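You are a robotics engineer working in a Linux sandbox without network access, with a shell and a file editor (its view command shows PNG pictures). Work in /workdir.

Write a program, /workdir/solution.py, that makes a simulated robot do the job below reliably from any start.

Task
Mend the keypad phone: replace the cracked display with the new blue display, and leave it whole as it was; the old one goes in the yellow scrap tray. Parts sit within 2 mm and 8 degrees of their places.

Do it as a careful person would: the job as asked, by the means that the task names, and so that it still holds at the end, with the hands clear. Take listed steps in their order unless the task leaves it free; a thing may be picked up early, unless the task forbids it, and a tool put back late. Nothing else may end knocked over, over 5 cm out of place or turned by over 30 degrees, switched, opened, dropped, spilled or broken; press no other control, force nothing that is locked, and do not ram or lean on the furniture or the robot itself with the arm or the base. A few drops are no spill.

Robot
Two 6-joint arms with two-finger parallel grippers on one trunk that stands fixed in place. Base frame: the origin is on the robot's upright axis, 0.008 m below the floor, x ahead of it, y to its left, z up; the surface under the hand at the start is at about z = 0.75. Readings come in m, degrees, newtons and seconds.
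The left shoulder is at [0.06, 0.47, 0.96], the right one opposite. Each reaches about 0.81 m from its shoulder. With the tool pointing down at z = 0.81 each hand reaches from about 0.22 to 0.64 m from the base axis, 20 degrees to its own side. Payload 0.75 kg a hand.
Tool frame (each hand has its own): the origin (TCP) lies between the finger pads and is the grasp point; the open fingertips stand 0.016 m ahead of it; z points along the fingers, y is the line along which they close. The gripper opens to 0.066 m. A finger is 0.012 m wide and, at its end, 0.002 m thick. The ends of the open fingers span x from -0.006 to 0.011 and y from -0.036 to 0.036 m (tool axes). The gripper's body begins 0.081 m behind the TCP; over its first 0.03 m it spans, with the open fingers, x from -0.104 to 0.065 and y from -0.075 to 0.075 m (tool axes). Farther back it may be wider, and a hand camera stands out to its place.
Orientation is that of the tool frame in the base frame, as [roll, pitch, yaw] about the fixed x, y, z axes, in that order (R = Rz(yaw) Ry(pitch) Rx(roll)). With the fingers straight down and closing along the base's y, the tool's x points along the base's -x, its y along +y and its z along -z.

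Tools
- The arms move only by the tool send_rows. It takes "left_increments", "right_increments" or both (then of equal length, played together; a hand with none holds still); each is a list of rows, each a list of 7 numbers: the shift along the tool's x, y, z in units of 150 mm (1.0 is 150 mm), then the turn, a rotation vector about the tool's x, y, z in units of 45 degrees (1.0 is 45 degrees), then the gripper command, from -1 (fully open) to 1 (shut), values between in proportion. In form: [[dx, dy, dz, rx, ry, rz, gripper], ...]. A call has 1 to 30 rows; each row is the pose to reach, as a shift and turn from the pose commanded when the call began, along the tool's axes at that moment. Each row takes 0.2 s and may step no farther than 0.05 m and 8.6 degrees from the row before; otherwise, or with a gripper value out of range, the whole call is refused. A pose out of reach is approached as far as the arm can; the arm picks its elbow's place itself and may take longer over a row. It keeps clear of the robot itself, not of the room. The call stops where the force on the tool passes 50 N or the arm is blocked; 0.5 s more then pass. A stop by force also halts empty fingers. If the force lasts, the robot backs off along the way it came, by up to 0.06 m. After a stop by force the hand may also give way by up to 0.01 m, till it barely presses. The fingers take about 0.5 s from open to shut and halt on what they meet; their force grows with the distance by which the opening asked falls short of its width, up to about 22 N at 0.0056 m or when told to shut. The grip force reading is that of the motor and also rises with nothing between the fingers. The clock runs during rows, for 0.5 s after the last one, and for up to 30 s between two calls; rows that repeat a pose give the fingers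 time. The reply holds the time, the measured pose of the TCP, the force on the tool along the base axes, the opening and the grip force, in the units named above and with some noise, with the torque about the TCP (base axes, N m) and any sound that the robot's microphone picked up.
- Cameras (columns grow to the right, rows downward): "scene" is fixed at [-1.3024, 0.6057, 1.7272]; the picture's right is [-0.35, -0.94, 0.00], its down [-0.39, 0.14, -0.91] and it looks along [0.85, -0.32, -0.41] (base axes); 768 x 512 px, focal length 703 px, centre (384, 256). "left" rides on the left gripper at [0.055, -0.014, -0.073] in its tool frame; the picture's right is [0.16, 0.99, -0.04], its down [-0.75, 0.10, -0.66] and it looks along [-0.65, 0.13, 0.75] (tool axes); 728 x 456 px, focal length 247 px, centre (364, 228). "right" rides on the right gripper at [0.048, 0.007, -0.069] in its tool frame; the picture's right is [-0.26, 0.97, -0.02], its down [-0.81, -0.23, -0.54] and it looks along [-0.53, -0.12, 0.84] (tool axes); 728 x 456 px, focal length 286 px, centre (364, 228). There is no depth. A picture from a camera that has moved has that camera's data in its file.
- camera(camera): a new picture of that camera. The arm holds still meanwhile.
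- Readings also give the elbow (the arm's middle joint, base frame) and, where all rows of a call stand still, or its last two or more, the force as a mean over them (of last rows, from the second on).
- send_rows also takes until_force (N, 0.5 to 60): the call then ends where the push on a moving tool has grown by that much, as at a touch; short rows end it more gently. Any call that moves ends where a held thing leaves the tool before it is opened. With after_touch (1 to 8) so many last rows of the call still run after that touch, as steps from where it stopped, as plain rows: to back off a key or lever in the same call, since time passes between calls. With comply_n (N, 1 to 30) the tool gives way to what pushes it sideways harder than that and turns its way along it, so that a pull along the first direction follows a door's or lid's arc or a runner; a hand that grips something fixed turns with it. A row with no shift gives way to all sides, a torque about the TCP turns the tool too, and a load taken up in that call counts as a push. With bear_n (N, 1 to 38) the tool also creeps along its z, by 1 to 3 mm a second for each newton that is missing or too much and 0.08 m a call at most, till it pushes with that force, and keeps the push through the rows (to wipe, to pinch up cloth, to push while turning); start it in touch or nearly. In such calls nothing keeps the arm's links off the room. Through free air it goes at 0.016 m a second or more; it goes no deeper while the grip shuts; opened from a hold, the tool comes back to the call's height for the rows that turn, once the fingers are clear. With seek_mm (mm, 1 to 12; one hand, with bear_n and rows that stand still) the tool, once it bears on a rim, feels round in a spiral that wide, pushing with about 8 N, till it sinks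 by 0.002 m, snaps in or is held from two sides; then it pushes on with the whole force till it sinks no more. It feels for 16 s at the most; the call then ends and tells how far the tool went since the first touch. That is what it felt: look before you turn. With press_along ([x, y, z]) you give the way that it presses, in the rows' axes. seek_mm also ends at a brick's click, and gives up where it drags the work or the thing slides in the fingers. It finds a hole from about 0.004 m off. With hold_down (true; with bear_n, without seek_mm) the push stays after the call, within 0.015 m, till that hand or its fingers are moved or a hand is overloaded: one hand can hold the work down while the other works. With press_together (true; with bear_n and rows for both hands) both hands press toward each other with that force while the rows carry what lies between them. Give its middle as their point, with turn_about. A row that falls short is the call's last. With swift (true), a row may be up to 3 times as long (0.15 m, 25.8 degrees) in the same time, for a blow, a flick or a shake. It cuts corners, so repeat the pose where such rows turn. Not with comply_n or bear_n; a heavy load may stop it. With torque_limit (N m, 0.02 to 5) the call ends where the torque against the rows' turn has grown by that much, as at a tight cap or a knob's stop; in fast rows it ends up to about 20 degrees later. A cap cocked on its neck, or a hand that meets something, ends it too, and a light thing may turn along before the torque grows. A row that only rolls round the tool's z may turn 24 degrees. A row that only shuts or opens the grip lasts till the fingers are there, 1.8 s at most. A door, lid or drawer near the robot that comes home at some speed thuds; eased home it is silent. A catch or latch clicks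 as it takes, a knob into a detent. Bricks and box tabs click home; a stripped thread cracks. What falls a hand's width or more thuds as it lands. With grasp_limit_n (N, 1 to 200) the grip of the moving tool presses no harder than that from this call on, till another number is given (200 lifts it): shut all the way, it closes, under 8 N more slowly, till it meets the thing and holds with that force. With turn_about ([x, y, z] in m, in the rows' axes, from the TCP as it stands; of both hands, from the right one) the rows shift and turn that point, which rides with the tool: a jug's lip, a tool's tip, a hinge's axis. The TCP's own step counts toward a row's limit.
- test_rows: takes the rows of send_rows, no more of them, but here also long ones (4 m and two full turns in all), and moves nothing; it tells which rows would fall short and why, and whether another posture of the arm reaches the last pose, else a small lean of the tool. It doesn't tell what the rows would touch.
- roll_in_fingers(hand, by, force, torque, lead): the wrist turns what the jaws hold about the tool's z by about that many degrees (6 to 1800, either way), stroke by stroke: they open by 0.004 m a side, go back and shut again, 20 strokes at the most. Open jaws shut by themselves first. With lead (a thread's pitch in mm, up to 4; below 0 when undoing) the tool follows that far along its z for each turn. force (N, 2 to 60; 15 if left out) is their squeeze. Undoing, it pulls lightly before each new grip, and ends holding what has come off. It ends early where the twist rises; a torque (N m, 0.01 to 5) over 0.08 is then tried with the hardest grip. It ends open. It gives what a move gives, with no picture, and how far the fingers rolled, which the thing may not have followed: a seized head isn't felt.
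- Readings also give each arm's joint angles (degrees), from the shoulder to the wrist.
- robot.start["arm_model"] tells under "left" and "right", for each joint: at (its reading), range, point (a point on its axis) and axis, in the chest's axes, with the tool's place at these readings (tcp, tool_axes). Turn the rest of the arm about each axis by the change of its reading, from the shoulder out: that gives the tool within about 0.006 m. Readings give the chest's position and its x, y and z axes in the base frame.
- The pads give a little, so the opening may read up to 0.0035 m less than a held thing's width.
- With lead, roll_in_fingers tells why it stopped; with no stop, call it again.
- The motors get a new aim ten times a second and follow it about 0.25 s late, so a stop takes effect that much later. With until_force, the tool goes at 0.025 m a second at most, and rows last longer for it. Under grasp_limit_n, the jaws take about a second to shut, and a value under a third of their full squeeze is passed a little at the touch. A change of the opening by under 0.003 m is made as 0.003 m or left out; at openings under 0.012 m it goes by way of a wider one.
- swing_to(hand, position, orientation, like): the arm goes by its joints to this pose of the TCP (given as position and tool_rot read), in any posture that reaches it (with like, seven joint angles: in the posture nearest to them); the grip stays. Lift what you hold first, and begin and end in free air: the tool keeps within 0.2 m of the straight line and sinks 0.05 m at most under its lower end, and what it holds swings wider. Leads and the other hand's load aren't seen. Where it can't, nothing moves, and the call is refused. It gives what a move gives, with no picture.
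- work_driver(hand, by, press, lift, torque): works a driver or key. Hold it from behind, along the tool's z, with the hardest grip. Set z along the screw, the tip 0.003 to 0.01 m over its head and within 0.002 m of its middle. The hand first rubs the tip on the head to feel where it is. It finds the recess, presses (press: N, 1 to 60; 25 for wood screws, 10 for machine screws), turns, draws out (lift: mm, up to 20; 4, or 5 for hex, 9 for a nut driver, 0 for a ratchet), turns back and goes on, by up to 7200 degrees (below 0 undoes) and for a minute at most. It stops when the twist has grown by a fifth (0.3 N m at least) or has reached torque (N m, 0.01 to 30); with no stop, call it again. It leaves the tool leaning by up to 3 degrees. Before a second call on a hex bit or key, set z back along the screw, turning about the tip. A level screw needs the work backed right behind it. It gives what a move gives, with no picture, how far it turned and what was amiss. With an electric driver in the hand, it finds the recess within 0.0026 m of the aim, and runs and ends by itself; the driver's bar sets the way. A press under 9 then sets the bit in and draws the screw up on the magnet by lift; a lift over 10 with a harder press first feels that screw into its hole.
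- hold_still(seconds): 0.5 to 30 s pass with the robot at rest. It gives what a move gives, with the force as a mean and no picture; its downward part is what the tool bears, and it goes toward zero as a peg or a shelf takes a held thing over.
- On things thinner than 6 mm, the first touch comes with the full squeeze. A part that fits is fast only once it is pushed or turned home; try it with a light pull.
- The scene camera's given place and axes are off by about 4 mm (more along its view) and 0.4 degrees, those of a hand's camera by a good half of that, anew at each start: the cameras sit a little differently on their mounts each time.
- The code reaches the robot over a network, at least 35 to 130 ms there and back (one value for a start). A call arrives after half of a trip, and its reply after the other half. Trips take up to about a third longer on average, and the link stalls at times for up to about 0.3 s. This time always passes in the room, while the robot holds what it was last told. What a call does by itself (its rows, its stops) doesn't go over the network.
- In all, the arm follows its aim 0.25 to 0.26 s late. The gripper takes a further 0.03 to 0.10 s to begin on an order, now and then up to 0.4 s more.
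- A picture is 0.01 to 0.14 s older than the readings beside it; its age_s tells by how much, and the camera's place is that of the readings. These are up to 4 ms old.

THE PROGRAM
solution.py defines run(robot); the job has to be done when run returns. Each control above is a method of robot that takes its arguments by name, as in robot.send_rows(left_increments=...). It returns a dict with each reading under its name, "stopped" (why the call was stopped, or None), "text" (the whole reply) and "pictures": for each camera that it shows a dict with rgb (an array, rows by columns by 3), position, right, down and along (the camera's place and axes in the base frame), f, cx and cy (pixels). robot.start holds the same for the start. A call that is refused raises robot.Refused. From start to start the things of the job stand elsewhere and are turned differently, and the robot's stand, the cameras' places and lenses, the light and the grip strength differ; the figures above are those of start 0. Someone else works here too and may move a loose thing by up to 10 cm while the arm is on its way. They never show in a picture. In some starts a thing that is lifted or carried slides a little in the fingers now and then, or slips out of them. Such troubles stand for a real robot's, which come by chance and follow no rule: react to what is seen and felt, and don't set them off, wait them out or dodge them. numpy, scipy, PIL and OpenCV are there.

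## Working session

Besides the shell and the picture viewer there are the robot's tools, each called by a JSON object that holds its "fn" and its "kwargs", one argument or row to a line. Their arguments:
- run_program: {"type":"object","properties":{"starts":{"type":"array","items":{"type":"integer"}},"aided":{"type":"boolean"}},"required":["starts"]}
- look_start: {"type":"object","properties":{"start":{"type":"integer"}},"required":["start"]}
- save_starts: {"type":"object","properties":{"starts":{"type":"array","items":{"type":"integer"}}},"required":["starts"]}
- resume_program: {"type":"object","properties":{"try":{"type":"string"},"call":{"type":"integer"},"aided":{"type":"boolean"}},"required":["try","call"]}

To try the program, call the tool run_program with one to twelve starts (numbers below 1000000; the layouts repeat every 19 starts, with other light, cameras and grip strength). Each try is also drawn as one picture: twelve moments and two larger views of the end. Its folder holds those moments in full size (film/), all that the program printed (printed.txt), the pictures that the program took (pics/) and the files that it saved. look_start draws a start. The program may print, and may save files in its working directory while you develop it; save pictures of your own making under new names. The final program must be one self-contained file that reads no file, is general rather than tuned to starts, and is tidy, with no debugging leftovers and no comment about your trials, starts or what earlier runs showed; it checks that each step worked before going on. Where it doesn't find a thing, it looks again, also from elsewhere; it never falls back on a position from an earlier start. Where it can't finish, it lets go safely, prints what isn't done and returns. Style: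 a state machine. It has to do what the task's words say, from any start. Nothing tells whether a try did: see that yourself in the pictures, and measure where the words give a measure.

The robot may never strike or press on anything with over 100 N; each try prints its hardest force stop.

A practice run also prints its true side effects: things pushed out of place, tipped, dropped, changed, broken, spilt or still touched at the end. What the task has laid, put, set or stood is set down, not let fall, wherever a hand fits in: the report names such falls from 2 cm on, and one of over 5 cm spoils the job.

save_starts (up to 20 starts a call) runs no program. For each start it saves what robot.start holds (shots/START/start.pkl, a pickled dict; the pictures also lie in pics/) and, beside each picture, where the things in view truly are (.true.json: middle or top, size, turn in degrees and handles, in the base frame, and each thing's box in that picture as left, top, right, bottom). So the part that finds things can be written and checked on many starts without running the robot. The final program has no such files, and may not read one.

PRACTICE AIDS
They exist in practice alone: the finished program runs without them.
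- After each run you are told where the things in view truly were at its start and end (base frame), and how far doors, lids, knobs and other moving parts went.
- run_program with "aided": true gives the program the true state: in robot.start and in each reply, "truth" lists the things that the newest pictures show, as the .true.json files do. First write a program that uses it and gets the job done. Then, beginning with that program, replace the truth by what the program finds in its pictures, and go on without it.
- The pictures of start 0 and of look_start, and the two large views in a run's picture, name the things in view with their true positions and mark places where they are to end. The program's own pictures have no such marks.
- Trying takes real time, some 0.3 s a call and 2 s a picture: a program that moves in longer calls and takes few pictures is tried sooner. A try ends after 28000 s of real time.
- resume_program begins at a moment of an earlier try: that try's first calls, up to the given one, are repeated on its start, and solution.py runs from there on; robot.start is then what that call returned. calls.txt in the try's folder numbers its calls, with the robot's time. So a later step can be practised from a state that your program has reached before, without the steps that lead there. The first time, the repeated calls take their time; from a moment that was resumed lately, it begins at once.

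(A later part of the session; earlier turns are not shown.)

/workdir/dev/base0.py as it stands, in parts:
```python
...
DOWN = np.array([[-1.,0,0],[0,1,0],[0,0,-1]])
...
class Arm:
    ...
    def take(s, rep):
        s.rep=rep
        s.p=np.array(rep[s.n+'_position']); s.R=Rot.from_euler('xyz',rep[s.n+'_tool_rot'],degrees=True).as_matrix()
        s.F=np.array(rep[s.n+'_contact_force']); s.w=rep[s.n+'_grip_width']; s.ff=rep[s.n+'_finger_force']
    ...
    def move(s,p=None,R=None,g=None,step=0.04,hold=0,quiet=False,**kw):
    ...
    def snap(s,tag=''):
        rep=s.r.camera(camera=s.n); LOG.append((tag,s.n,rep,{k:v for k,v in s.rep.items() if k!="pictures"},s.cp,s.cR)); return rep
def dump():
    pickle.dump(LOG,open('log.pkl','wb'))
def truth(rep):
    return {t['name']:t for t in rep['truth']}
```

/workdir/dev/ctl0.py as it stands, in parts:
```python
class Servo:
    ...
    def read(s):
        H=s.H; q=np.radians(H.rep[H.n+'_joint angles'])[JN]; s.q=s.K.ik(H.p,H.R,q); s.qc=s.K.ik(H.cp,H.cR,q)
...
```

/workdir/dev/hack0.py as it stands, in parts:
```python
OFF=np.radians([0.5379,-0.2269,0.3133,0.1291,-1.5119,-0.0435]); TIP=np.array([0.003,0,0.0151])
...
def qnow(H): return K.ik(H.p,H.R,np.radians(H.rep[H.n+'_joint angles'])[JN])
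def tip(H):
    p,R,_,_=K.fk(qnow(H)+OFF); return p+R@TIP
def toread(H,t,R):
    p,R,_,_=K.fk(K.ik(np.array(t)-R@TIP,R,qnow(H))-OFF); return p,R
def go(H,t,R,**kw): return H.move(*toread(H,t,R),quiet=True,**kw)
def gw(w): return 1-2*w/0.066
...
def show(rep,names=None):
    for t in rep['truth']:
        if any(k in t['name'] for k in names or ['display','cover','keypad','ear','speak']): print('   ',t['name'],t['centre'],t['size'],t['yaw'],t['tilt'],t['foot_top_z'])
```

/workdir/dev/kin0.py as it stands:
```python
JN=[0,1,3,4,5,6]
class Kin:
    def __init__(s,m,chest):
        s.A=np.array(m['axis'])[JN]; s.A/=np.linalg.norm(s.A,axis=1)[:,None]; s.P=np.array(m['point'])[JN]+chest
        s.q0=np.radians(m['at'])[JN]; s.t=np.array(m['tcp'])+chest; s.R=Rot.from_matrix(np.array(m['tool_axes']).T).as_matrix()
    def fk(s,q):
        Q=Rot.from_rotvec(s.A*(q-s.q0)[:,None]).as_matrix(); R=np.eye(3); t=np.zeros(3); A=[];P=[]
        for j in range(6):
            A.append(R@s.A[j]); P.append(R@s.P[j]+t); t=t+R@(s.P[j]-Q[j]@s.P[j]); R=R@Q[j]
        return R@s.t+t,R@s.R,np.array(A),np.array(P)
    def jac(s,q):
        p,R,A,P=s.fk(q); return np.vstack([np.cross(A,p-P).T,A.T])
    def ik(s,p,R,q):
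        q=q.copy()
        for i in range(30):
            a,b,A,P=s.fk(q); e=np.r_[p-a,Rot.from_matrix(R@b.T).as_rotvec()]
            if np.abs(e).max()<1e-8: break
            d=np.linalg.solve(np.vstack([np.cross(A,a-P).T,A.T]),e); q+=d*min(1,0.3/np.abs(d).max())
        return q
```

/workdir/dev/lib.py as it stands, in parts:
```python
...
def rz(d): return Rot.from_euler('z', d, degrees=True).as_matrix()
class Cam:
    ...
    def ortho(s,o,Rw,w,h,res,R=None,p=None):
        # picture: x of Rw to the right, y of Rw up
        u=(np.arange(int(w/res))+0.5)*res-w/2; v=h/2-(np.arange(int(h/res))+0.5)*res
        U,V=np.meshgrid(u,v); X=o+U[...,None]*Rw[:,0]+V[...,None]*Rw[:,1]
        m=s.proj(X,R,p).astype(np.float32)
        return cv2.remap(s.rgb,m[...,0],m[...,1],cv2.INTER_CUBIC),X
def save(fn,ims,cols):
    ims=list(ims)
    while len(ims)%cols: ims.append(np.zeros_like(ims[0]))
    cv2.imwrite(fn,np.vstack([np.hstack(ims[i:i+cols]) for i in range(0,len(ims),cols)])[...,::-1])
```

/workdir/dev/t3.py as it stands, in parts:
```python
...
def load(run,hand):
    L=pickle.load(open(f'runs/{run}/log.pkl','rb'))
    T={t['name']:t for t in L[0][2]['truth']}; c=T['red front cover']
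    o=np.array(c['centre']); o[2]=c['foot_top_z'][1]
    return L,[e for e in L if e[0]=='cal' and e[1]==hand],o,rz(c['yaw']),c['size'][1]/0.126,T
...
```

View /workdir/tmp/m0.png

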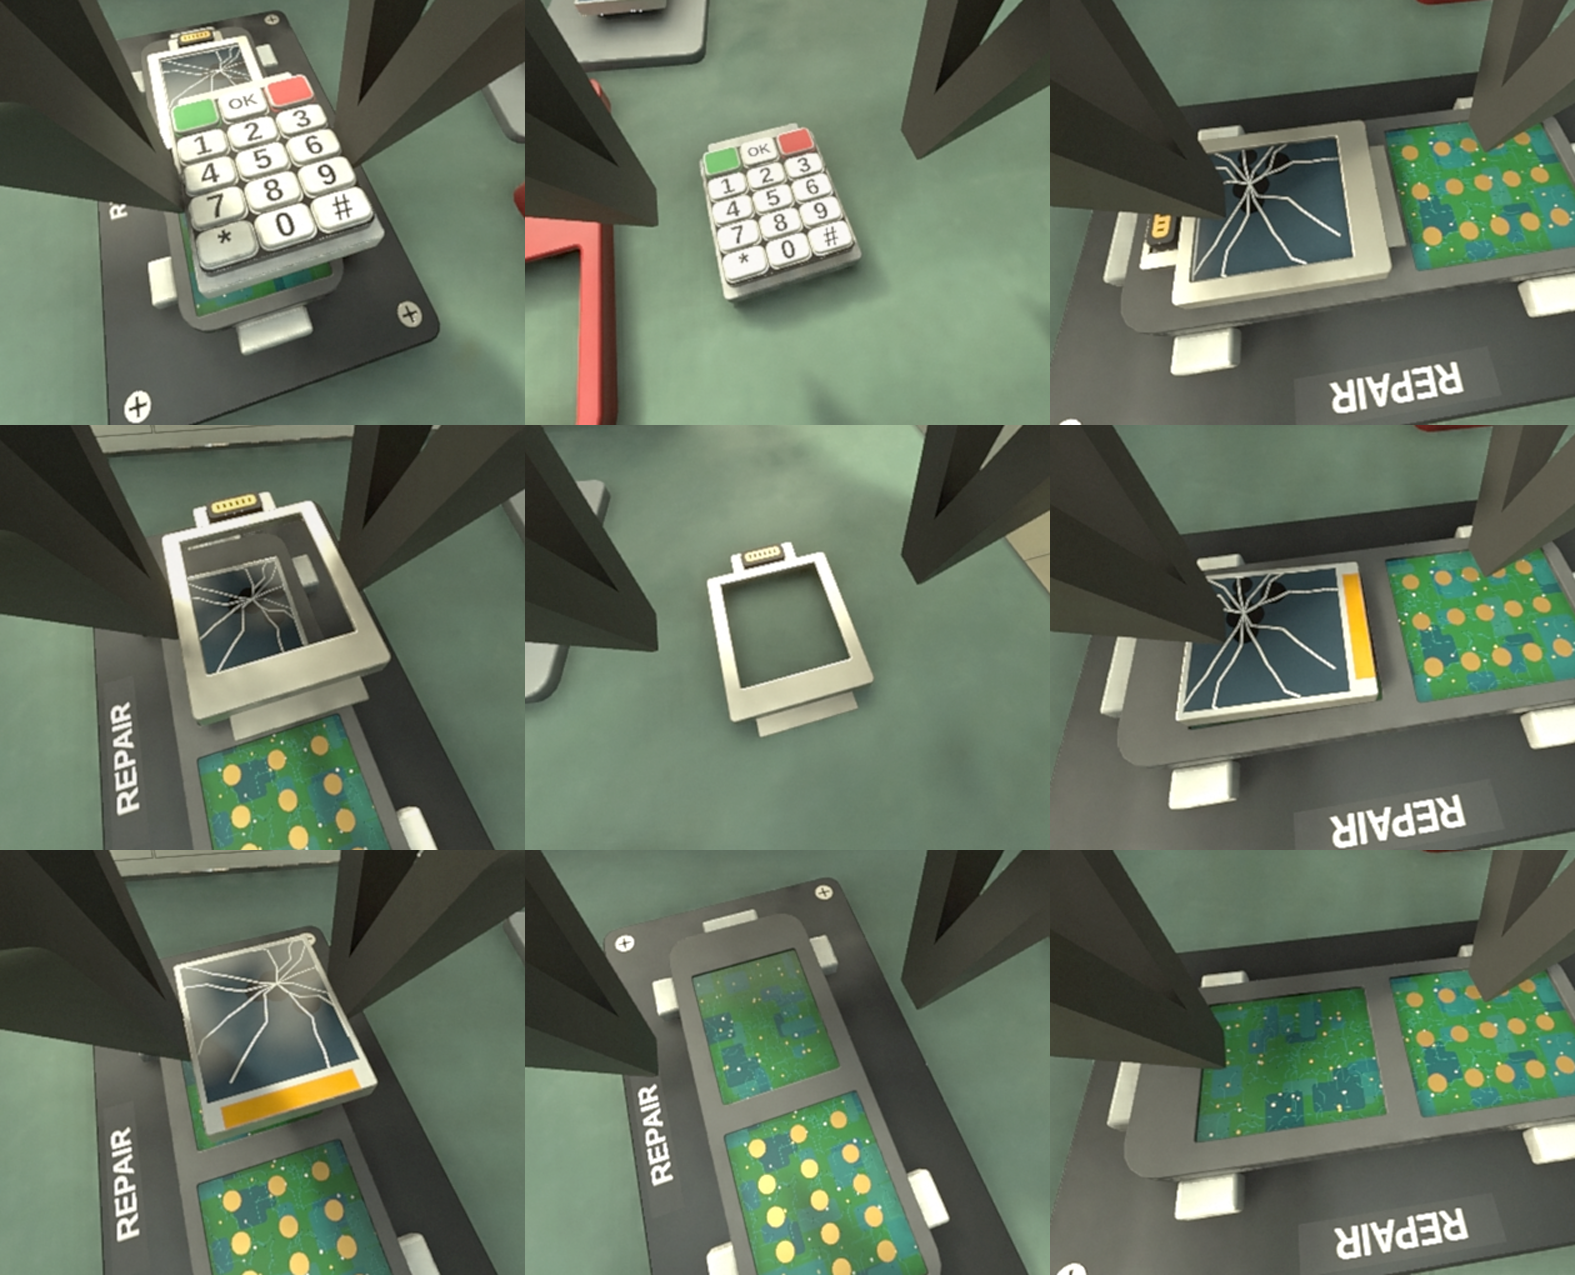

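```bash
cd /workdir
cat dev/base0.py dev/kin0.py > solution.py; cat >> solution.py <<'EOF'
def path(H,K,qs):
    rows=[]
    for q in qs:
        p,R,_,_=K.fk(q); rows.append([float(x) for x in np.r_[H.cR.T@(p-H.cp)/0.15,Rot.from_matrix(H.cR.T@R).as_rotvec(degrees=True)/45,H.g]])
    H.take(H.r.send_rows(**{H.n+'_increments':rows})); H.cp=p; H.cR=R
def run(robot):
    T=truth(robot.start); ph=np.array(T['red front cover']['centre'])
    L=Arm(robot,'left'); A=Arm(robot,'right')
    H,O,sg=(A,L,1) if ph[1]<0 else (L,A,-1)
    K=Kin(robot.start['arm_model'][H.n],[0,0,0.96]); rng=np.random.default_rng(0)
    O.move([0.3,0.35*sg,ph[2]+0.25],DOWN,quiet=True)
    p=ph+[0.023,0,0.04]; H.move(p+[-0.03,0.03*-sg,0.05],DOWN,quiet=True); H.move(p,DOWN,quiet=True)
    q0=K.ik(p,DOWN,np.radians(H.rep[H.n+'_joint angles'])[JN])
    d=np.radians([0.8,-3,1.6,1,1,1.5]); a=np.radians([0.5,1.5,0.9,0.6,0.7,0.9]); an=a*[1,0,1,1,1,1]; sh=np.radians([0,-2.6,0,0,0,0])
    modes={'fast':[d,d,d*0],'slow':[d,d]+[d*k/8 for k in range(7,-1,-1)],'ease':[d,d]+[d*(k/6)**2 for k in range(5,-1,-1)]+[d*0],
      'dither':[a*(-1)**k*(1-k/12) for k in range(13)],'dith2':[a*(-1)**(k//2)*(1-(k//2)/10) for k in range(21)],
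      'dithsh':[an*(-1)**k*(1-k/12)+sh*min(1,(12-k)/9) for k in range(13)]}
    for m,ds in modes.items():
        E=[];Q=[]
        for k in range(10):
            q=q0+np.radians(rng.uniform(-0.15,0.15,6)); path(H,K,[q+x for x in ds])
            E.append(np.r_[(H.p-H.cp)*1000,Rot.from_matrix(H.R@H.cR.T).as_rotvec(degrees=True)]); Q.append(np.degrees(K.ik(H.p,H.R,q)-q))
        print(m,'mean',np.mean(E,0).round(2),'std',np.std(E,0).round(2),'\n    q',np.mean(Q,0).round(2),np.std(Q,0).round(2))
EOF
```

```text
(no output)
```

{"fn": "run_program", "kwargs": {
  "starts": [0,1],
  "aided": true
}}

```text
start 0: the program ran to its end; ended at 176 s after 63 calls; force stops 0; side effects: none; picture: runs/008_start0/film.png
truly, at the start (base frame, m): new blue display middle [0.4, -0.235, 0.766], turned 83.0 degrees; white keypad middle [0.35, -0.061, 0.775], turned -88.0 degrees; keypad phone body middle [0.381, -0.06, 0.766], turned -88.0 degrees; steel display clamp middle [0.406, -0.059, 0.774], turned -88.0 degrees; red front cover middle [0.381, -0.06, 0.776], turned -88.0 degrees; cracked display middle [0.404, -0.059, 0.772], turned -88.0 degrees; scrap top [0.406, 0.135, 0.754], turned -101.0 degrees; spare part board middle [0.401, -0.233, 0.756], turned -100.0 degrees; leaflet middle [0.615, -0.121, 0.9], turned -98.0 degrees; yellow scrap tray middle [0.406, 0.135, 0.762], turned -101.0 degrees; brass thumb nut middle [0.29, 0.352, 0.765], turned -84.0 degrees; yellow screen adapter middle [0.372, 0.361, 0.768], turned -84.0 degrees
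truly, at the end (base frame, m): new blue display middle [0.4, -0.235, 0.766], turned 83.0 degrees; gold mesh receiver middle [0.433, -0.058, 0.775], turned -88.0 degrees; white keypad middle [0.35, -0.061, 0.775], turned -88.0 degrees; keypad phone body middle [0.381, -0.06, 0.766], turned -88.0 degrees; steel display clamp middle [0.406, -0.059, 0.774], turned -88.0 degrees; red front cover middle [0.381, -0.06, 0.776], turned -88.0 degrees; cracked display middle [0.404, -0.059, 0.772], turned -88.0 degrees; scrap top [0.406, 0.135, 0.754], turned -101.0 degrees; spare part board middle [0.401, -0.233, 0.756], turned -100.0 degrees; yellow scrap tray middle [0.406, 0.135, 0.762], turned -101.0 degrees; leaflet middle [0.615, -0.121, 0.9], turned -98.0 degrees; brass thumb nut middle [0.29, 0.352, 0.765], turned -84.0 degrees; yellow screen adapter middle [0.372, 0.361, 0.768], turned -84.0 degrees; brass thumb nut middle [0.281, 0.436, 0.765], turned -84.0 degrees; red power adapter middle [0.363, 0.445, 0.768], turned -84.0 degrees; fixture parts board middle [0.368, 0.404, 0.756], turned -84.0 degrees
fast mean [-1.28 -1.8   1.26 -0.24  0.21 -0.14] std [1.14 1.04 0.9  0.15 0.2  0.13] 
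    q [-0.02 -0.34  0.39  0.01  0.26  0.11] [0.18 0.19 0.22 0.18 0.2  0.2 ]
slow mean [-1.62 -0.46  1.28 -0.15  0.2  -0.1 ] std [0.61 0.41 0.5  0.1  0.15 0.21] 
    q [ 0.08 -0.22  0.16  0.06  0.31  0.16] [0.07 0.13 0.26 0.16 0.19 0.21]
ease mean [-1.67 -0.08  1.32 -0.11  0.23 -0.13] std [0.69 0.6  0.39 0.1  0.18 0.14] 
    q [ 0.09 -0.18  0.07  0.12  0.34  0.18] [0.04 0.14 0.33 0.17 0.24 0.13]
dither mean [-0.01 -1.16 -5.6  -0.58  0.34  0.01] std [0.62 0.9  1.02 0.21 0.11 0.1 ] 
    q [-0.04  0.78 -0.35 -0.12  0.23  0.  ] [0.06 0.12 0.17 0.11 0.13 0.13]
dith2 mean [-0.23 -1.13 -5.09 -0.51  0.33 -0.03] std [0.69 1.2  2.43 0.18 0.14 0.09] 
    q [-0.03  0.67 -0.24 -0.08  0.17  0.03] [0.07 0.23 0.31 0.05 0.18 0.12]
dithsh mean [ 1.28  0.89  3.6   0.22 -0.3  -0.03] std [0.61 0.74 1.26 0.17 0.15 0.13] 
    q [-0.01 -0.25 -0.26 -0.1   0.14  0.06] [0.05 0.15 0.2  0.07 0.14 0.12]

start 1: the program ran to its end; ended at 178 s after 63 calls; force stops 0; side effects: none; picture: runs/008_start1/film.png
truly, at the start (base frame, m): new blue display middle [0.503, -0.13, 0.761], turned -80.0 degrees; white keypad middle [0.444, 0.073, 0.766], turned -89.0 degrees; keypad phone body middle [0.475, 0.073, 0.758], turned -89.0 degrees; steel display clamp middle [0.5, 0.074, 0.766], turned -89.0 degrees; red front cover middle [0.475, 0.073, 0.767], turned -89.0 degrees; cracked display middle [0.498, 0.074, 0.764], turned -89.0 degrees; scrap top [0.494, 0.24, 0.748], turned -91.0 degrees; yellow scrap tray middle [0.494, 0.24, 0.756], turned -91.0 degrees; blue processor board middle [0.486, 0.413, 0.76], turned -148.0 degrees; spare part board middle [0.504, -0.132, 0.751], turned -88.0 degrees; yellow screen adapter middle [0.442, 0.483, 0.762], turned -148.0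 degrees; green radio board middle [0.551, 0.454, 0.76], turned -148.0 degrees; fixture parts board middle [0.475, 0.504, 0.751], turned -148.0 degrees; red power adapter middle [0.507, 0.524, 0.762], turned -148.0 degrees; brass thumb nut middle [0.4, 0.55, 0.759], turned -148.0 degrees; brass thumb nut middle [0.465, 0.59, 0.759], turned -148.0 degrees
truly, at the end (base frame, m): new blue display middle [0.503, -0.13, 0.761], turned -80.0 degrees; white keypad middle [0.444, 0.073, 0.766], turned -89.0 degrees; keypad phone body middle [0.475, 0.073, 0.758], turned -89.0 degrees; steel display clamp middle [0.5, 0.074, 0.766], turned -89.0 degrees; red front cover middle [0.475, 0.073, 0.767], turned -89.0 degrees; cracked display middle [0.498, 0.074, 0.764], turned -89.0 degrees; scrap top [0.494, 0.24, 0.748], turned -91.0 degrees; yellow scrap tray middle [0.494, 0.24, 0.756], turned -91.0 degrees; spare part board middle [0.504, -0.132, 0.751], turned -88.0 degrees; leaflet middle [0.77, 0.066, 0.886], turned -85.0 degrees; blue processor board middle [0.486, 0.413, 0.76], turned -148.0 degrees; green radio board middle [0.551, 0.454, 0.76], turned -148.0 degrees; yellow screen adapter middle [0.442, 0.483, 0.762], turned -148.0 degrees; fixture parts board middle [0.475, 0.504, 0.751], turned -148.0 degrees; red power adapter middle [0.507, 0.524, 0.762], turned -148.0 degrees
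fast mean [-0.33  0.13  1.64  0.3   0.17  0.08] std [0.68 0.69 0.75 0.12 0.16 0.12] 
    q [ 0.05  0.29 -0.88 -0.11  0.92  0.14] [0.06 0.15 0.33 0.08 0.24 0.14]
slow mean [-0.34 -0.91  2.37  0.14  0.03  0.09] std [0.27 0.52 0.58 0.13 0.18 0.14] 
    q [ 0.12  0.23 -0.91 -0.08  0.8   0.22] [0.05 0.2  0.35 0.09 0.33 0.14]
ease mean [-0.14 -1.02  2.05  0.14  0.02  0.11] std [0.59 0.45 0.47 0.1  0.14 0.14] 
    q [ 0.11  0.35 -1.09 -0.09  0.85  0.23] [0.04 0.14 0.29 0.11 0.12 0.16]
dither mean [-0.12  1.54 -6.21  0.73  0.41 -0.01] std [0.99 0.48 2.68 0.16 0.18 0.07] 
    q [-0.01  1.17 -1.13 -0.27  0.75  0.01] [0.05 0.14 0.42 0.05 0.32 0.06]
dith2 mean [ 0.16  2.14 -8.03  0.74  0.41  0.11] std [0.39 1.18 1.9  0.16 0.14 0.09] 
    q [-0.07  1.21 -0.86 -0.27  0.45  0.07] [0.07 0.13 0.5  0.09 0.28 0.08]
dithsh mean [ 1.79 -0.33  3.35  0.04 -0.37 -0.01] std [0.58 0.55 1.28 0.13 0.13 0.08] 
    q [ 0.    0.12 -0.88 -0.28  0.51  0.03] [0.04 0.15 0.36 0.04 0.25 0.07]
```

```bash
cd /workdir
cat > dev/cal0.py <<'EOF'
from lib import *
exec(open('dev/kin0.py').read()); exec(open('dev/hack0.py').read())
def calcam(e):
    C=Cam(e[2]['pictures']['right']); q=np.radians(e[3]['right_joint angles'])[JN]
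    p,R,_,_=K.fk(q); p2,R2,_,_=K.fk(q+OFF); Q=R2@R.T
    C.p=Q@(C.p+C.R@np.array([4.3,-1.8,4.1])*1e-3-p)+p2; C.R=Q@C.R@Rot.from_rotvec(np.radians([-0.04,-0.33,0.66])).as_matrix(); return C
def gridded(C,o,Rw,w,h,res,gam=0.7):
    im,X=C.ortho(np.array(o),Rw,w,h,res); im=(255*(im/255.)**gam).astype(np.uint8)
    for k in range(-20,21):
        x=int(im.shape[1]/2+k*0.005/res); y=int(im.shape[0]/2-k*0.005/res)
        cv2.line(im,(x,0),(x,8),(255,255,0)); cv2.line(im,(0,y),(8,y),(255,255,0))
        if k%2==0: cv2.putText(im,str(5*k),(x-8,20),0,0.35,(255,255,0)); cv2.putText(im,str(5*k),(10,y+4),0,0.35,(255,255,0))
    return im
EOF
cat > dev/t11.py <<'EOF'
from cal0 import *
L=pickle.load(open('runs/007_start0/log.pkl','rb')); L6=pickle.load(open('runs/006_start0/log.pkl','rb'))
ims=[gridded(calcam(e),[0.381,-0.06,z],rz(-88),0.07,0.15,0.0002) for e,z in [(L[16],0.772),(L[10],0.7765),(L[4],0.778),(L6[-1],0.781)]]
save('tmp/m0.png',ims,4)
EOF
python3 dev/t11.py
```

```text
(no output)
```

View /workdir/tmp/m0.png

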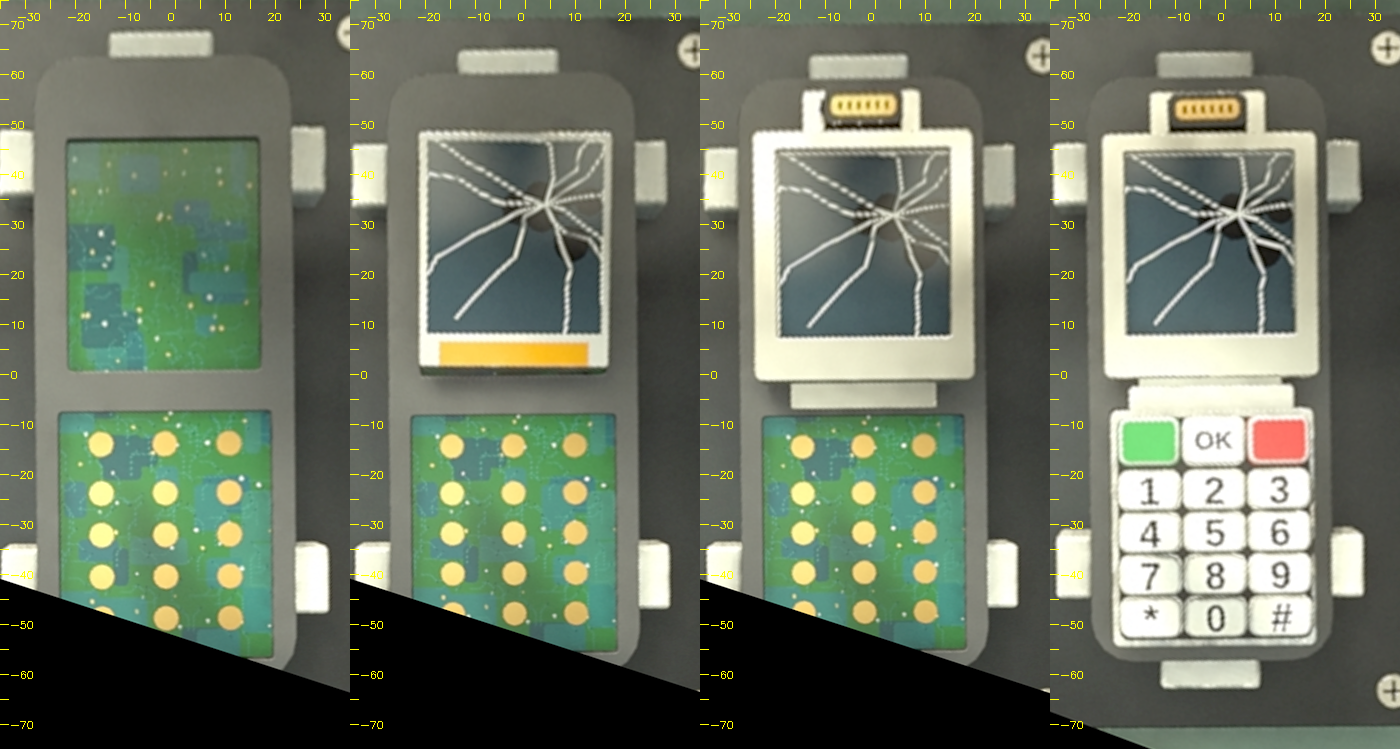

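```bash
cd /workdir; grep camera runs/007_start0/calls.txt | tr '\n' ';'; cat >> dev/hack0.py <<'EOF'
def extra(rep): return [ v for k,v in rep.items() if k=='heard' or (k=='stopped' and v) or 'seek' in k or 'felt' in k]
def path(H,qs,**kw):
    rows=[]
    for q in qs:
        p,R=K.fk(q)[:2] if len(q)==6 else q; rows.append([float(x) for x in np.r_[H.cR.T@(p-H.cp)/0.15,Rot.from_matrix(H.cR.T@R).as_rotvec(degrees=True)/45,H.g]])
    H.take(H.r.send_rows(**{H.n+'_increments':rows},**kw)); H.cp=p; H.cR=R; return H.rep
def hover(H,t,R,n=6,tol=0.0005):
    t=np.array(t); p,Rr=toread(H,t,R); d=np.radians([0.8,-2.5,-1.2,1,1.5,1.5])
    if not hasattr(H,'c'): H.c=np.array([-0.001,0,-0.003,0,0,0]); H.k=0
    for k in range(n):
        q=K.ik(p+H.c[:3],Rot.from_rotvec(H.c[3:]).as_matrix()@Rr,qnow(H)); path(H,[q+d*x for x in [1,1]+[j/8 for j in range(7,-1,-1)]])
        e=np.r_[p-H.p,Rot.from_matrix(Rr@H.R.T).as_rotvec()]; H.k+=1; H.c+=e*max(0.4,1/H.k)
        if np.linalg.norm(e[:2])<tol: break
    print('  hover',k+1,((tip(H)-t)*1000).round(1))
def press(H,ref,F=6,step=0.0015):
    for k in range(25):
        rep=H.move(H.cp-[0,0,step],quiet=True)
        if extra(rep): print('    ',((tip(H)-ref)*1000).round(1),H.F,extra(rep))
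        if H.F[2]>F: break
    print('  press',((tip(H)-ref)*1000).round(1),H.F)
def wiggle(H,ref,r,n=12):
    c=H.cp.copy(); rep=path(H,[(c+r*np.array([np.cos(a),np.sin(a),0]),H.cR) for a in np.arange(n+1)*2*np.pi/n]+[(c,H.cR)])
    print('  wiggle',r,((tip(H)-ref)*1000).round(1),H.F,extra(rep))
EOF
cat dev/base0.py dev/kin0.py dev/hack0.py > solution.py; cat >> solution.py <<'EOF'
def run(robot):
    H=Arm(robot,'right'); H.g=1
    R=rz(2)@DOWN; seat=np.array([0.4060,-0.0577,0.7728])
    for off in [(0,0),(1,0),(0,1.2),(-1.5,-1.5),(0,3)]:
        print('== off',off)
        hover(H,seat+[off[0]*1e-3,off[1]*1e-3,0.007],R)
        press(H,seat)
        for r in [0.002,0.003,0.004,0.005]:
            if tip(H)[2]-seat[2]<0.0006: break
            wiggle(H,seat,r)
            if H.F[2]<5: press(H,seat,step=0.001)
        show(H.snap(),['cracked','body'])
        H.move(H.cp+[0,0,0.02],step=0.004,quiet=True)
    dump()
EOF
```

```text
12 13.5 s camera;14 15.5 s camera;24 22.3 s camera;33 31.5 s camera;36 35.3 s camera;38 37.3 s camera;40 38.5 s camera;42 41.3 s camera;44 45.9 s camera;46 47.7 s camera;58 62.1 s camera;60 64.1 s camera;70 70.8 s camera;78 80.8 s camera;82 85.1 s camera;84 88.3 s camera;95 100.5 s camera;97 102.5 s camera;107 109.3 s camera;115 119.2 s camera;119 123.7 s camera;121 126.8 s camera;133 140.6 s camera;135 142.6 s camera;145 149.4 s camera;153 160.1 s camera;157 164.8 s camera;159 168.0 s camera;
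```

{"fn": "resume_program", "kwargs": {
  "try": "007_start0",
  "call": 144,
  "aided": true
}}

```text
start 0: the program ran to its end; ended at 243 s after 67 calls; force stops 0; side effects: kp cracked is still touched; picture: runs/009_start0/film.png
truly, at the start (base frame, m): new blue display middle [0.4, -0.235, 0.766], turned 83.0 degrees; white keypad middle [0.35, -0.061, 0.775], turned -88.0 degrees; keypad phone body middle [0.381, -0.06, 0.766], turned -88.0 degrees; steel display clamp middle [0.406, -0.059, 0.774], turned -88.0 degrees; red front cover middle [0.381, -0.06, 0.776], turned -88.0 degrees; cracked display middle [0.404, -0.059, 0.772], turned -88.0 degrees; scrap top [0.406, 0.135, 0.754], turned -101.0 degrees; spare part board middle [0.401, -0.233, 0.756], turned -100.0 degrees; leaflet middle [0.615, -0.121, 0.9], turned -98.0 degrees; yellow scrap tray middle [0.406, 0.135, 0.762], turned -101.0 degrees; brass thumb nut middle [0.29, 0.352, 0.765], turned -84.0 degrees; yellow screen adapter middle [0.372, 0.361, 0.768], turned -84.0 degrees
truly, at the end (base frame, m): new blue display middle [0.4, -0.235, 0.766], turned 83.0 degrees; keypad phone body middle [0.381, -0.061, 0.767], turned -88.0 degrees; red front cover middle [0.28, -0.198, 0.754], turned -88.0 degrees; cracked display middle [0.402, -0.06, 0.775], turned -88.0 degrees; scrap top [0.406, 0.135, 0.754], turned -101.0 degrees; spare part board middle [0.401, -0.233, 0.756], turned -100.0 degrees; yellow scrap tray middle [0.406, 0.135, 0.762], turned -101.0 degrees; leaflet middle [0.615, -0.121, 0.9], turned -98.0 degrees; brass thumb nut middle [0.29, 0.352, 0.765], turned -84.0 degrees; yellow screen adapter middle [0.372, 0.361, 0.768], turned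 -84.0 degrees; brass thumb nut middle [0.281, 0.436, 0.765], turned -84.0 degrees; red power adapter middle [0.363, 0.445, 0.768], turned -84.0 degrees; fixture parts board middle [0.368, 0.404, 0.756], turned -84.0 degrees; blue processor board middle [0.459, 0.371, 0.766], turned -84.0 degrees; green radio board middle [0.449, 0.454, 0.766], turned -84.0 degrees; board test fixture middle [0.356, 0.596, 0.779], turned -76.0 degrees
== off (0, 0)
  hover 5 [0.3 0.3 0.8]
  press [0.9 0.  0.1] [-1.5 -2.3  6.6]
    keypad phone body [0.381, -0.06, 0.767] [0.052, 0.126, 0.01] -88.0 0 [0.762, 0.772]
    cracked display [0.405, -0.059, 0.774] [0.038, 0.046, 0.006] -87.0 2 [0.77, 0.778]
== off (1, 0)
  hover 6 [0.6 1.6 1.1]
  press [ 2.4  0.1 -0. ] [-2.9 -4.   8.5]
    keypad phone body [0.381, -0.06, 0.767] [0.052, 0.126, 0.01] -88.0 0 [0.761, 0.772]
    cracked display [0.406, -0.059, 0.774] [0.038, 0.046, 0.006] -88.0 2 [0.77, 0.778]
== off (0, 1.2)
  hover 3 [ 0.1 -0.3 -0.5]
  press [0.6 0.9 0.2] [-1.2 -2.5  7.5]
    keypad phone body [0.381, -0.06, 0.767] [0.052, 0.126, 0.01] -88.0 0 [0.762, 0.772]
    cracked display [0.404, -0.059, 0.774] [0.038, 0.046, 0.006] -88.0 2 [0.77, 0.778]
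== off (-1.5, -1.5)
  hover 1 [-0.1  0.2  0.2]
  press [-1.3 -1.1  1.6] [-0.9 -1.1  7.3]
  wiggle 0.002 [ 0.1 -0.1 -0.3] [-2.2 -2.   8.5] []
    keypad phone body [0.381, -0.06, 0.767] [0.052, 0.126, 0.01] -88.0 0 [0.761, 0.773]
    cracked display [0.404, -0.06, 0.774] [0.038, 0.046, 0.006] -88.0 1 [0.77, 0.777]
== off (0, 3)
  hover 4 [0.1 0.3 0.3]
  press [1.  3.3 1. ] [-2.  -2.8  6.6]
  wiggle 0.002 [1.2 3.3 0.7] [-1.8 -2.3  9.5] []
  wiggle 0.003 [1.3 3.6 0.6] [-4.3 -4.7  9.7] []
    keypad phone body [0.381, -0.06, 0.767] [0.052, 0.126, 0.01] -88.0 2 [0.761, 0.774]
    cracked display [0.405, -0.056, 0.775] [0.038, 0.046, 0.006] -88.0 0 [0.771, 0.778]
```

```bash
cd /workdir
grep camera runs/009_start0/calls.txt | tail -5; cat dev/base0.py dev/kin0.py dev/hack0.py > solution.py; cat >> solution.py <<'EOF'
def run(robot):
    H=Arm(robot,'right'); H.g=1
    R=rz(2)@DOWN; seat=np.array([0.4060,-0.0577,0.7728])
    hover(H,seat+[-0.0008,0,0.007],R); press(H,seat)
    H.move(g=gw(0.05),hold=3,quiet=True); go(H,seat+[0,0,0.03],R,step=0.005); show(H.snap(),['cracked','body'])
    H.move(g=gw(0.02),hold=3,quiet=True)
    ref=np.array([0.378,-0.0585,0.771]); hover(H,ref+[0,0,0.012],R,n=2); press(H,ref,F=20); show(H.snap(),['cracked','body'])
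    go(H,seat+[0,0,0.04],R,step=0.005); show(H.snap(),['cracked','body'])
    for name,w,park,seat,pw,top in [('clamp',0.044,[0.3552,-0.3369,0.7532],[0.4048,-0.0579,0.7742],0.037,0.777),('white keypad',0.042,[0.2739,-0.278,0.7535],[0.3487,-0.0605,0.7735],0,0),('cover',0.052,[0.2802,-0.1986,0.7525],[0.3798,-0.0591,0.774],0.03,0.781)]:
        print('==',name); park=np.array(park); seat=np.array(seat)
        go(H,[park[0],park[1],0.82],R,g=gw(min(0.066,w+0.014))); go(H,park+[0,0,0.025],R); c,k=H.c.copy(),H.k; H.k=0; hover(H,park+[0,0,0.012],R,n=3)
        H.move(H.cp+[0,0,park[2]-tip(H)[2]],step=0.002,quiet=True); print('  at',(tip(H)-park)*1000)
        H.move(g=1,hold=4,quiet=True); H.c=c; H.k=k
        go(H,[park[0],park[1],0.82],R,step=0.01); go(H,[seat[0],seat[1],0.82],R)
        go(H,seat+[0,0,0.025],R); hover(H,seat+[0,0,0.014],R,n=3)
        T=truth(H.snap()); t=[v for k,v in T.items() if name in k][0]; print(t)
        goal={'clamp':[0.406,-0.059],'white keypad':[0.35,-0.0612],'cover':[0.381,-0.06]}[name]
        seat[:2]=tip(H)[:2]+np.array(goal)-t['centre'][:2]
        hover(H,seat+[-0.0008,0,0.012],R); press(H,seat); show(H.snap(),[name,'body'])
        wiggle(H,seat,0.002); show(H.snap(),[name,'body']); press(H,seat,F=12); show(H.snap(),[name,'body'])
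        H.move(H.cp+[0,0,0.004],quiet=True); H.move(g=gw(min(0.066,w+0.014)),hold=3,quiet=True); go(H,seat+[0,0,0.03],R,step=0.005); show(H.snap(),[name,'body'])
        if pw:
            H.move(g=gw(pw),hold=3,quiet=True); seat[2]=top; hover(H,seat+[0,0,0.008],R,n=2); press(H,seat,F=30); go(H,seat+[0,0,0.03],R,step=0.005); show(H.snap(),[name,'body','rece'])
        go(H,[seat[0],seat[1],0.82],R)
    dump()
EOF
```

```text
157 167.7 s camera
173 190.9 s camera
185 205.6 s camera
195 217.7 s camera
210 241.6 s camera
```

{"fn": "resume_program", "kwargs": {
  "try": "007_start0",
  "call": 144,
  "aided": true
}}

```text
start 0: the program ran to its end; ended at 403 s after 193 calls; force stops 0; side effects: none; picture: runs/010_start0/film.png
truly, at the start (base frame, m): new blue display middle [0.4, -0.235, 0.766], turned 83.0 degrees; white keypad middle [0.35, -0.061, 0.775], turned -88.0 degrees; keypad phone body middle [0.381, -0.06, 0.766], turned -88.0 degrees; steel display clamp middle [0.406, -0.059, 0.774], turned -88.0 degrees; red front cover middle [0.381, -0.06, 0.776], turned -88.0 degrees; cracked display middle [0.404, -0.059, 0.772], turned -88.0 degrees; scrap top [0.406, 0.135, 0.754], turned -101.0 degrees; spare part board middle [0.401, -0.233, 0.756], turned -100.0 degrees; leaflet middle [0.615, -0.121, 0.9], turned -98.0 degrees; yellow scrap tray middle [0.406, 0.135, 0.762], turned -101.0 degrees; brass thumb nut middle [0.29, 0.352, 0.765], turned -84.0 degrees; yellow screen adapter middle [0.372, 0.361, 0.768], turned -84.0 degrees
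truly, at the end (base frame, m): new blue display middle [0.4, -0.235, 0.766], turned 83.0 degrees; white keypad middle [0.351, -0.061, 0.776], turned -87.0 degrees; keypad phone body middle [0.381, -0.06, 0.767], turned -88.0 degrees; steel display clamp middle [0.407, -0.059, 0.775], turned -89.0 degrees; red front cover middle [0.381, -0.06, 0.777], turned -87.0 degrees; cracked display middle [0.404, -0.059, 0.773], turned -89.0 degrees; scrap top [0.406, 0.135, 0.754], turned -101.0 degrees; spare part board middle [0.401, -0.233, 0.756], turned -100.0 degrees; yellow scrap tray middle [0.406, 0.135, 0.762], turned -101.0 degrees; leaflet middle [0.615, -0.121, 0.9], turned -98.0 degrees; brass thumb nut middle [0.29, 0.352, 0.765], turned -84.0 degrees; yellow screen adapter middle [0.372, 0.361, 0.768], turned -84.0 degrees; brass thumb nut middle [0.281, 0.436, 0.765], turned -84.0 degrees; red power adapter middle [0.363, 0.445, 0.768], turned -84.0 degrees; fixture parts board middle [0.368, 0.404, 0.756], turned -84.0 degrees; blue processor board middle [0.459, 0.371, 0.766], turned -84.0 degrees
-89.0 0 [0.772, 0.778]
== white keypad
  hover 3 [-0.7 -0.5 -0.8]
  at [ 0.4631 -0.5162  0.3842]
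  hover 3 [ 0.7  0.4 -0.7]
{'name': 'white keypad', 'centre': [0.35, -0.061, 0.785], 'size': [0.042, 0.054, 0.011], 'yaw': -89.0, 'tilt': 1, 'foot_top_z': [0.779, 0.791]}
  hover 5 [ 0.2 -0.2  0.5]
  press [-0.3 -0.2  5. ] [-1.5 -1.9  6.7]
    white keypad [0.349, -0.061, 0.776] [0.042, 0.054, 0.011] -89.0 0 [0.771, 0.782]
    keypad phone body [0.381, -0.06, 0.768] [0.052, 0.126, 0.01] -88.0 2 [0.761, 0.775]
  wiggle 0.002 [0.  0.1 4.6] [-2.1 -1.9  9.6] []
    white keypad [0.349, -0.061, 0.776] [0.042, 0.054, 0.011] -89.0 1 [0.77, 0.782]
    keypad phone body [0.381, -0.06, 0.767] [0.052, 0.126, 0.01] -88.0 1 [0.761, 0.774]
  press [0.  0.1 4.6] [-3.5 -4.8 14.9]
    white keypad [0.349, -0.061, 0.776] [0.042, 0.054, 0.011] -89.0 1 [0.77, 0.782]
    keypad phone body [0.381, -0.06, 0.767] [0.052, 0.126, 0.01] -88.0 1 [0.761, 0.774]
    white keypad [0.35, -0.061, 0.777] [0.042, 0.054, 0.011] -89.0 2 [0.77, 0.783]
    keypad phone body [0.381, -0.06, 0.767] [0.052, 0.126, 0.01] -88.0 0 [0.762, 0.772]
== cover
  hover 2 [-0.2  0.1  0.2]
  at [ 0.3344 -0.3591 -0.2276]
  hover 3 [-0.2  1.1  1.6]
{'name': 'red front cover', 'centre': [0.38, -0.059, 0.793], 'size': [0.052, 0.126, 0.01], 'yaw': -87.0, 'tilt': 0, 'foot_top_z': [0.788, 0.798]}
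  hover 1 [-0.2  0.4 -0.1]
  press [-1.1 -0.3  1.1] [-2.2 -3.7  6.8]
    keypad phone body [0.381, -0.06, 0.767] [0.052, 0.126, 0.01] -88.0 0 [0.762, 0.772]
    red front cover [0.38, -0.061, 0.778] [0.052, 0.126, 0.01] -88.0 0 [0.773, 0.783]
  wiggle 0.002 [0.4 0.7 0.7] [-3.3 -2.  11. ] []
    keypad phone body [0.381, -0.06, 0.767] [0.052, 0.126, 0.01] -88.0 0 [0.762, 0.772]
    red front cover [0.382, -0.06, 0.778] [0.052, 0.126, 0.01] -87.0 0 [0.772, 0.783]
  press [0.4 0.6 0.7] [-2.5 -2.6 12.3]
    keypad phone body [0.381, -0.06, 0.767] [0.052, 0.126, 0.01] -88.0 0 [0.762, 0.772]
    red front cover [0.382, -0.06, 0.778] [0.052, 0.126, 0.01] -87.0 0 [0.772, 0.783]
    keypad phone body [0.381, -0.06, 0.767] [0.052, 0.126, 0.01] -88.0 0 [0.762, 0.772]
    red front cover [0.381, -0.06, 0.778] [0.052, 0.126, 0.01] -86.0 0 [0.773, 0.783]
  hover 2 [ 0.4 -0.6 -0.5]
     [ 1.6 -1.1  0.9] [-8.1 -9.9 18.8] ['snap']
  press [ 1.8 -1.   0.8] [-13.8 -17.   30.9]
    keypad phone body [0.381, -0.06, 0.767] [0.052, 0.126, 0.01] -88.0 0 [0.762, 0.772]
    red front cover [0.381, -0.06, 0.777] [0.052, 0.126, 0.01] -87.0 0 [0.772, 0.782]
```

```bash
cd /workdir; head -36 runs/010_start0/printed.txt | sed 's/\[0.0[0-9]*, 0.[0-9]*, 0.0[0-9]*\]//'
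```

```text
  hover 6 [0.8 0.4 1.5]
  press [0.8 0.5 0.1] [0.6 1.  8.2]
    keypad phone body [0.381, -0.061, 0.767]  -88.0 0 [0.762, 0.772]
    cracked display [0.404, -0.06, 0.773]  -88.0 0 [0.77, 0.777]
  hover 2 [-0.7  0.5 -0.4]
  press [0.  0.5 5.3] [ -8.5 -10.   21. ]
    keypad phone body [0.381, -0.06, 0.767]  -88.0 0 [0.762, 0.772]
    cracked display [0.405, -0.059, 0.773]  -88.0 0 [0.77, 0.776]
    keypad phone body [0.381, -0.06, 0.767]  -88.0 0 [0.762, 0.772]
    cracked display [0.405, -0.059, 0.773]  -88.0 0 [0.77, 0.777]
== clamp
  hover 3 [-0.1  0.3  0.5]
  at [ 0.033  -1.0693 -0.9684]
  hover 2 [ 0.3 -0.1  0.7]
{'name': 'steel display clamp', 'centre': [0.407, -0.06, 0.79], 'size': , 'yaw': -89.0, 'tilt': 1, 'foot_top_z': [0.787, 0.793]}
  hover 6 [ 0.6  0.5 -0.1]
  press [ 0.9 -0.7  3.1] [-2.5 -2.7  7.3]
    keypad phone body [0.381, -0.06, 0.767]  -88.0 2 [0.761, 0.774]
    steel display clamp [0.406, -0.059, 0.778]  -89.0 1 [0.775, 0.782]
  wiggle 0.002 [ 0.9 -0.7 -0. ] [-1.6 -1.7  3.7] ['snap']
    keypad phone body [0.381, -0.06, 0.767]  -88.0 0 [0.762, 0.773]
    steel display clamp [0.406, -0.059, 0.775]  -89.0 0 [0.772, 0.779]
  press [ 1.2 -0.3 -0.3] [-4.3 -5.5 12.2]
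    keypad phone body [0.381, -0.06, 0.767]  -88.0 0 [0.762, 0.772]
    steel display clamp [0.407, -0.059, 0.775]  -89.0 0 [0.772, 0.778]
    keypad phone body [0.381, -0.06, 0.767]  -88.0 0 [0.762, 0.772]
    steel display clamp [0.407, -0.059, 0.775]  -89.0 0 [0.772, 0.778]
  hover 2 [-0.2  0.8  0.6]
  press [1.  0.2 0.9] [-14.  -16.4  30.2]
    gold mesh receiver [0.433, -0.059, 0.776]  -89.0 0 [0.773, 0.779]
    keypad phone body [0.381, -0.06, 0.767]  -88.0 0 [0.762, 0.772]
    steel display clamp [0.407, -0.059, 0.775]  -89.0 0 [0.772, 0.778]
== white keypad
  hover 3 [-0.7 -0.5 -0.8]
  at [ 0.4631 -0.5162  0.3842]
  hover 3 [ 0.7  0.4 -0.7]
```

```bash
cd /workdir
tail -1 runs/010_start0/calls.txt; cat >> dev/hack0.py <<'EOF'
STIFF=np.array([150,280,250,100,150,30.])
def push(H,ref,Fs):
    for F in Fs:
        q=qnow(H); rep=path(H,[q+K.jac(q)[:3].T@np.array(F)/STIFF]*2); print('  push',F,((tip(H)-ref)*1000).round(1),H.F,rep['right_torque'],extra(rep))
EOF
cat dev/base0.py dev/kin0.py dev/hack0.py > solution.py; cat >> solution.py <<'EOF'
def run(robot):
    H=Arm(robot,'right'); H.g=gw(0.03)
    R=rz(2)@DOWN; seat=np.array([0.381,-0.0587,0.781])
    go(H,seat+[0,0,0.03],R); hover(H,seat+[0,0,0.008],R,n=3); press(H,seat)
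    push(H,seat,[(0,0,-f) for f in range(10,46,5)]); show(H.snap(),['cover','body'])
    push(H,seat,[(0,0,-20),(5,0,-20),(-5,0,-20),(0,5,-20),(0,-5,-20),(0,0,-20),(0,0,-10),(0,0,-5),(0,0,0),(0,0,2),(0,0,4),(0,0,6),(0,0,8),(0,0,8)])
    go(H,seat+[0,0,0.04],R,step=0.005); show(H.snap(),['cover','body'])
EOF
```

```text
337 403.4 s send_rows
```

{"fn": "resume_program", "kwargs": {
  "try": "010_start0",
  "call": 337,
  "aided": true
}}

```text
start 0: the program ran to its end; ended at 438 s after 34 calls; force stops 0; side effects: none; picture: runs/011_start0/film.png
truly, at the start (base frame, m): new blue display middle [0.4, -0.235, 0.766], turned 83.0 degrees; white keypad middle [0.35, -0.061, 0.775], turned -88.0 degrees; keypad phone body middle [0.381, -0.06, 0.766], turned -88.0 degrees; steel display clamp middle [0.406, -0.059, 0.774], turned -88.0 degrees; red front cover middle [0.381, -0.06, 0.776], turned -88.0 degrees; cracked display middle [0.404, -0.059, 0.772], turned -88.0 degrees; scrap top [0.406, 0.135, 0.754], turned -101.0 degrees; spare part board middle [0.401, -0.233, 0.756], turned -100.0 degrees; leaflet middle [0.615, -0.121, 0.9], turned -98.0 degrees; yellow scrap tray middle [0.406, 0.135, 0.762], turned -101.0 degrees; brass thumb nut middle [0.29, 0.352, 0.765], turned -84.0 degrees; yellow screen adapter middle [0.372, 0.361, 0.768], turned -84.0 degrees
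truly, at the end (base frame, m): new blue display middle [0.4, -0.235, 0.766], turned 83.0 degrees; white keypad middle [0.35, -0.061, 0.775], turned -88.0 degrees; keypad phone body middle [0.381, -0.06, 0.766], turned -88.0 degrees; steel display clamp middle [0.406, -0.059, 0.774], turned -89.0 degrees; red front cover middle [0.381, -0.061, 0.777], turned -86.0 degrees; cracked display middle [0.404, -0.059, 0.772], turned -88.0 degrees; scrap top [0.406, 0.135, 0.754], turned -101.0 degrees; spare part board middle [0.401, -0.233, 0.756], turned -100.0 degrees; yellow scrap tray middle [0.406, 0.135, 0.762], turned -101.0 degrees; leaflet middle [0.615, -0.121, 0.9], turned -98.0 degrees; brass thumb nut middle [0.29, 0.352, 0.765], turned -84.0 degrees; yellow screen adapter middle [0.372, 0.361, 0.768], turned -84.0 degrees; brass thumb nut middle [0.281, 0.436, 0.765], turned -84.0 degrees; red power adapter middle [0.363, 0.445, 0.768], turned -84.0 degrees; fixture parts board middle [0.368, 0.404, 0.756], turned -84.0 degrees; blue processor board middle [0.459, 0.371, 0.766], turned -84.0 degrees
  hover 3 [-1.3  1.4 -0.1]
  press [-1.   1.6  2.3] [-1.3 -1.9  6.4]
  push (0, 0, -10) [-1.1  1.4  2.2] [-0.7 -1.4  3.9] [0.09, -0.02, -0.03] []
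  push (0, 0, -15) [-1.3  1.2  2.2] [0.6 1.3 4. ] [-0.04, -0.01, 0.02] []
  push (0, 0, -20) [-1.3  0.9  2.1] [ 0.1 -0.5  9.1] [0.1, -0.02, 0.0] []
  push (0, 0, -25) [-1.5  0.6  1.9] [ 2.4  4.1 12.5] [-0.06, 0.06, 0.0] []
  push (0, 0, -30) [-1.6  0.3  1.6] [ 0.9  1.8 17.3] [0.11, -0.01, -0.04] ['snap']
  push (0, 0, -35) [-1.6  0.2  0.4] [ 3.6  5.2 22.3] [-0.19, 0.16, 0.0] ['snap']
  push (0, 0, -40) [-1.5  0.1  0.3] [ 1.9  2.8 27.6] [-0.12, 0.14, -0.02] []
  push (0, 0, -45) [-1.5  0.1  0.4] [ 2.7  3.6 30.4] [-0.3, 0.19, -0.02] []
    keypad phone body [0.381, -0.06, 0.766] [0.052, 0.126, 0.01] -88.0 0 [0.761, 0.771]
    red front cover [0.381, -0.06, 0.776] [0.052, 0.126, 0.01] -86.0 1 [0.771, 0.782]
  push (0, 0, -20) [-1.7  0.3  0.3] [-1.2  0.3 12.7] [-0.07, 0.0, -0.02] []
  push (5, 0, -20) [-1.7  0.4  0.3] [-3.3  0.7 12. ] [-0.12, 0.15, -0.04] []
  push (-5, 0, -20) [-1.8  0.2  0.4] [ 2.4  1.5 11.6] [-0.2, 0.05, 0.04] []
  push (0, 5, -20) [-1.8  0.4  0.4] [-0.8 -2.1  7.6] [-0.18, 0.03, 0.01] []
  push (0, -5, -20) [-1.8  0.3  0.4] [1.4 3.9 8.4] [-0.02, 0.04, -0.03] []
  push (0, 0, -20) [-1.8  0.2  0.4] [-0.3  0.6  9.3] [-0.09, 0.03, -0.01] []
  push (0, 0, -10) [-1.9  0.3  0.4] [-0.1  0.2  3. ] [0.08, -0.03, -0.06] []
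  push (0, 0, -5) [-2.   0.5  1.4] [-0.1 -1.  -0.8] [0.08, -0.08, -0.03] ['pop']
  push (0, 0, 0) [-0.8  1.8  3.6] [ 2.3  3.  -1.8] [-0.07, 0.04, 0.0] []
  push (0, 0, 2) [1.  3.4 6.8] [ 0.  -0.1 -3. ] [0.09, -0.04, 0.0] []
  push (0, 0, 4) [ 3.2  4.9 12. ] [ 1.1  0.6 -1.9] [-0.08, -0.01, 0.03] []
  push (0, 0, 6) [ 7.3  8.6 21.4] [ 3.1  3.5 -2.4] [-0.09, 0.06, -0.01] []
  push (0, 0, 8) [10.4 12.5 32.4] [ 0.1  0.3 -1.7] [0.07, -0.02, -0.03] []
  push (0, 0, 8) [12.7 15.4 43.3] [ 0.   0.8 -2.5] [0.03, 0.04, 0.0] []
    keypad phone body [0.381, -0.06, 0.766] [0.052, 0.126, 0.01] -88.0 0 [0.761, 0.771]
    red front cover [0.381, -0.061, 0.777] [0.052, 0.126, 0.01] -86.0 0 [0.772, 0.782]
```

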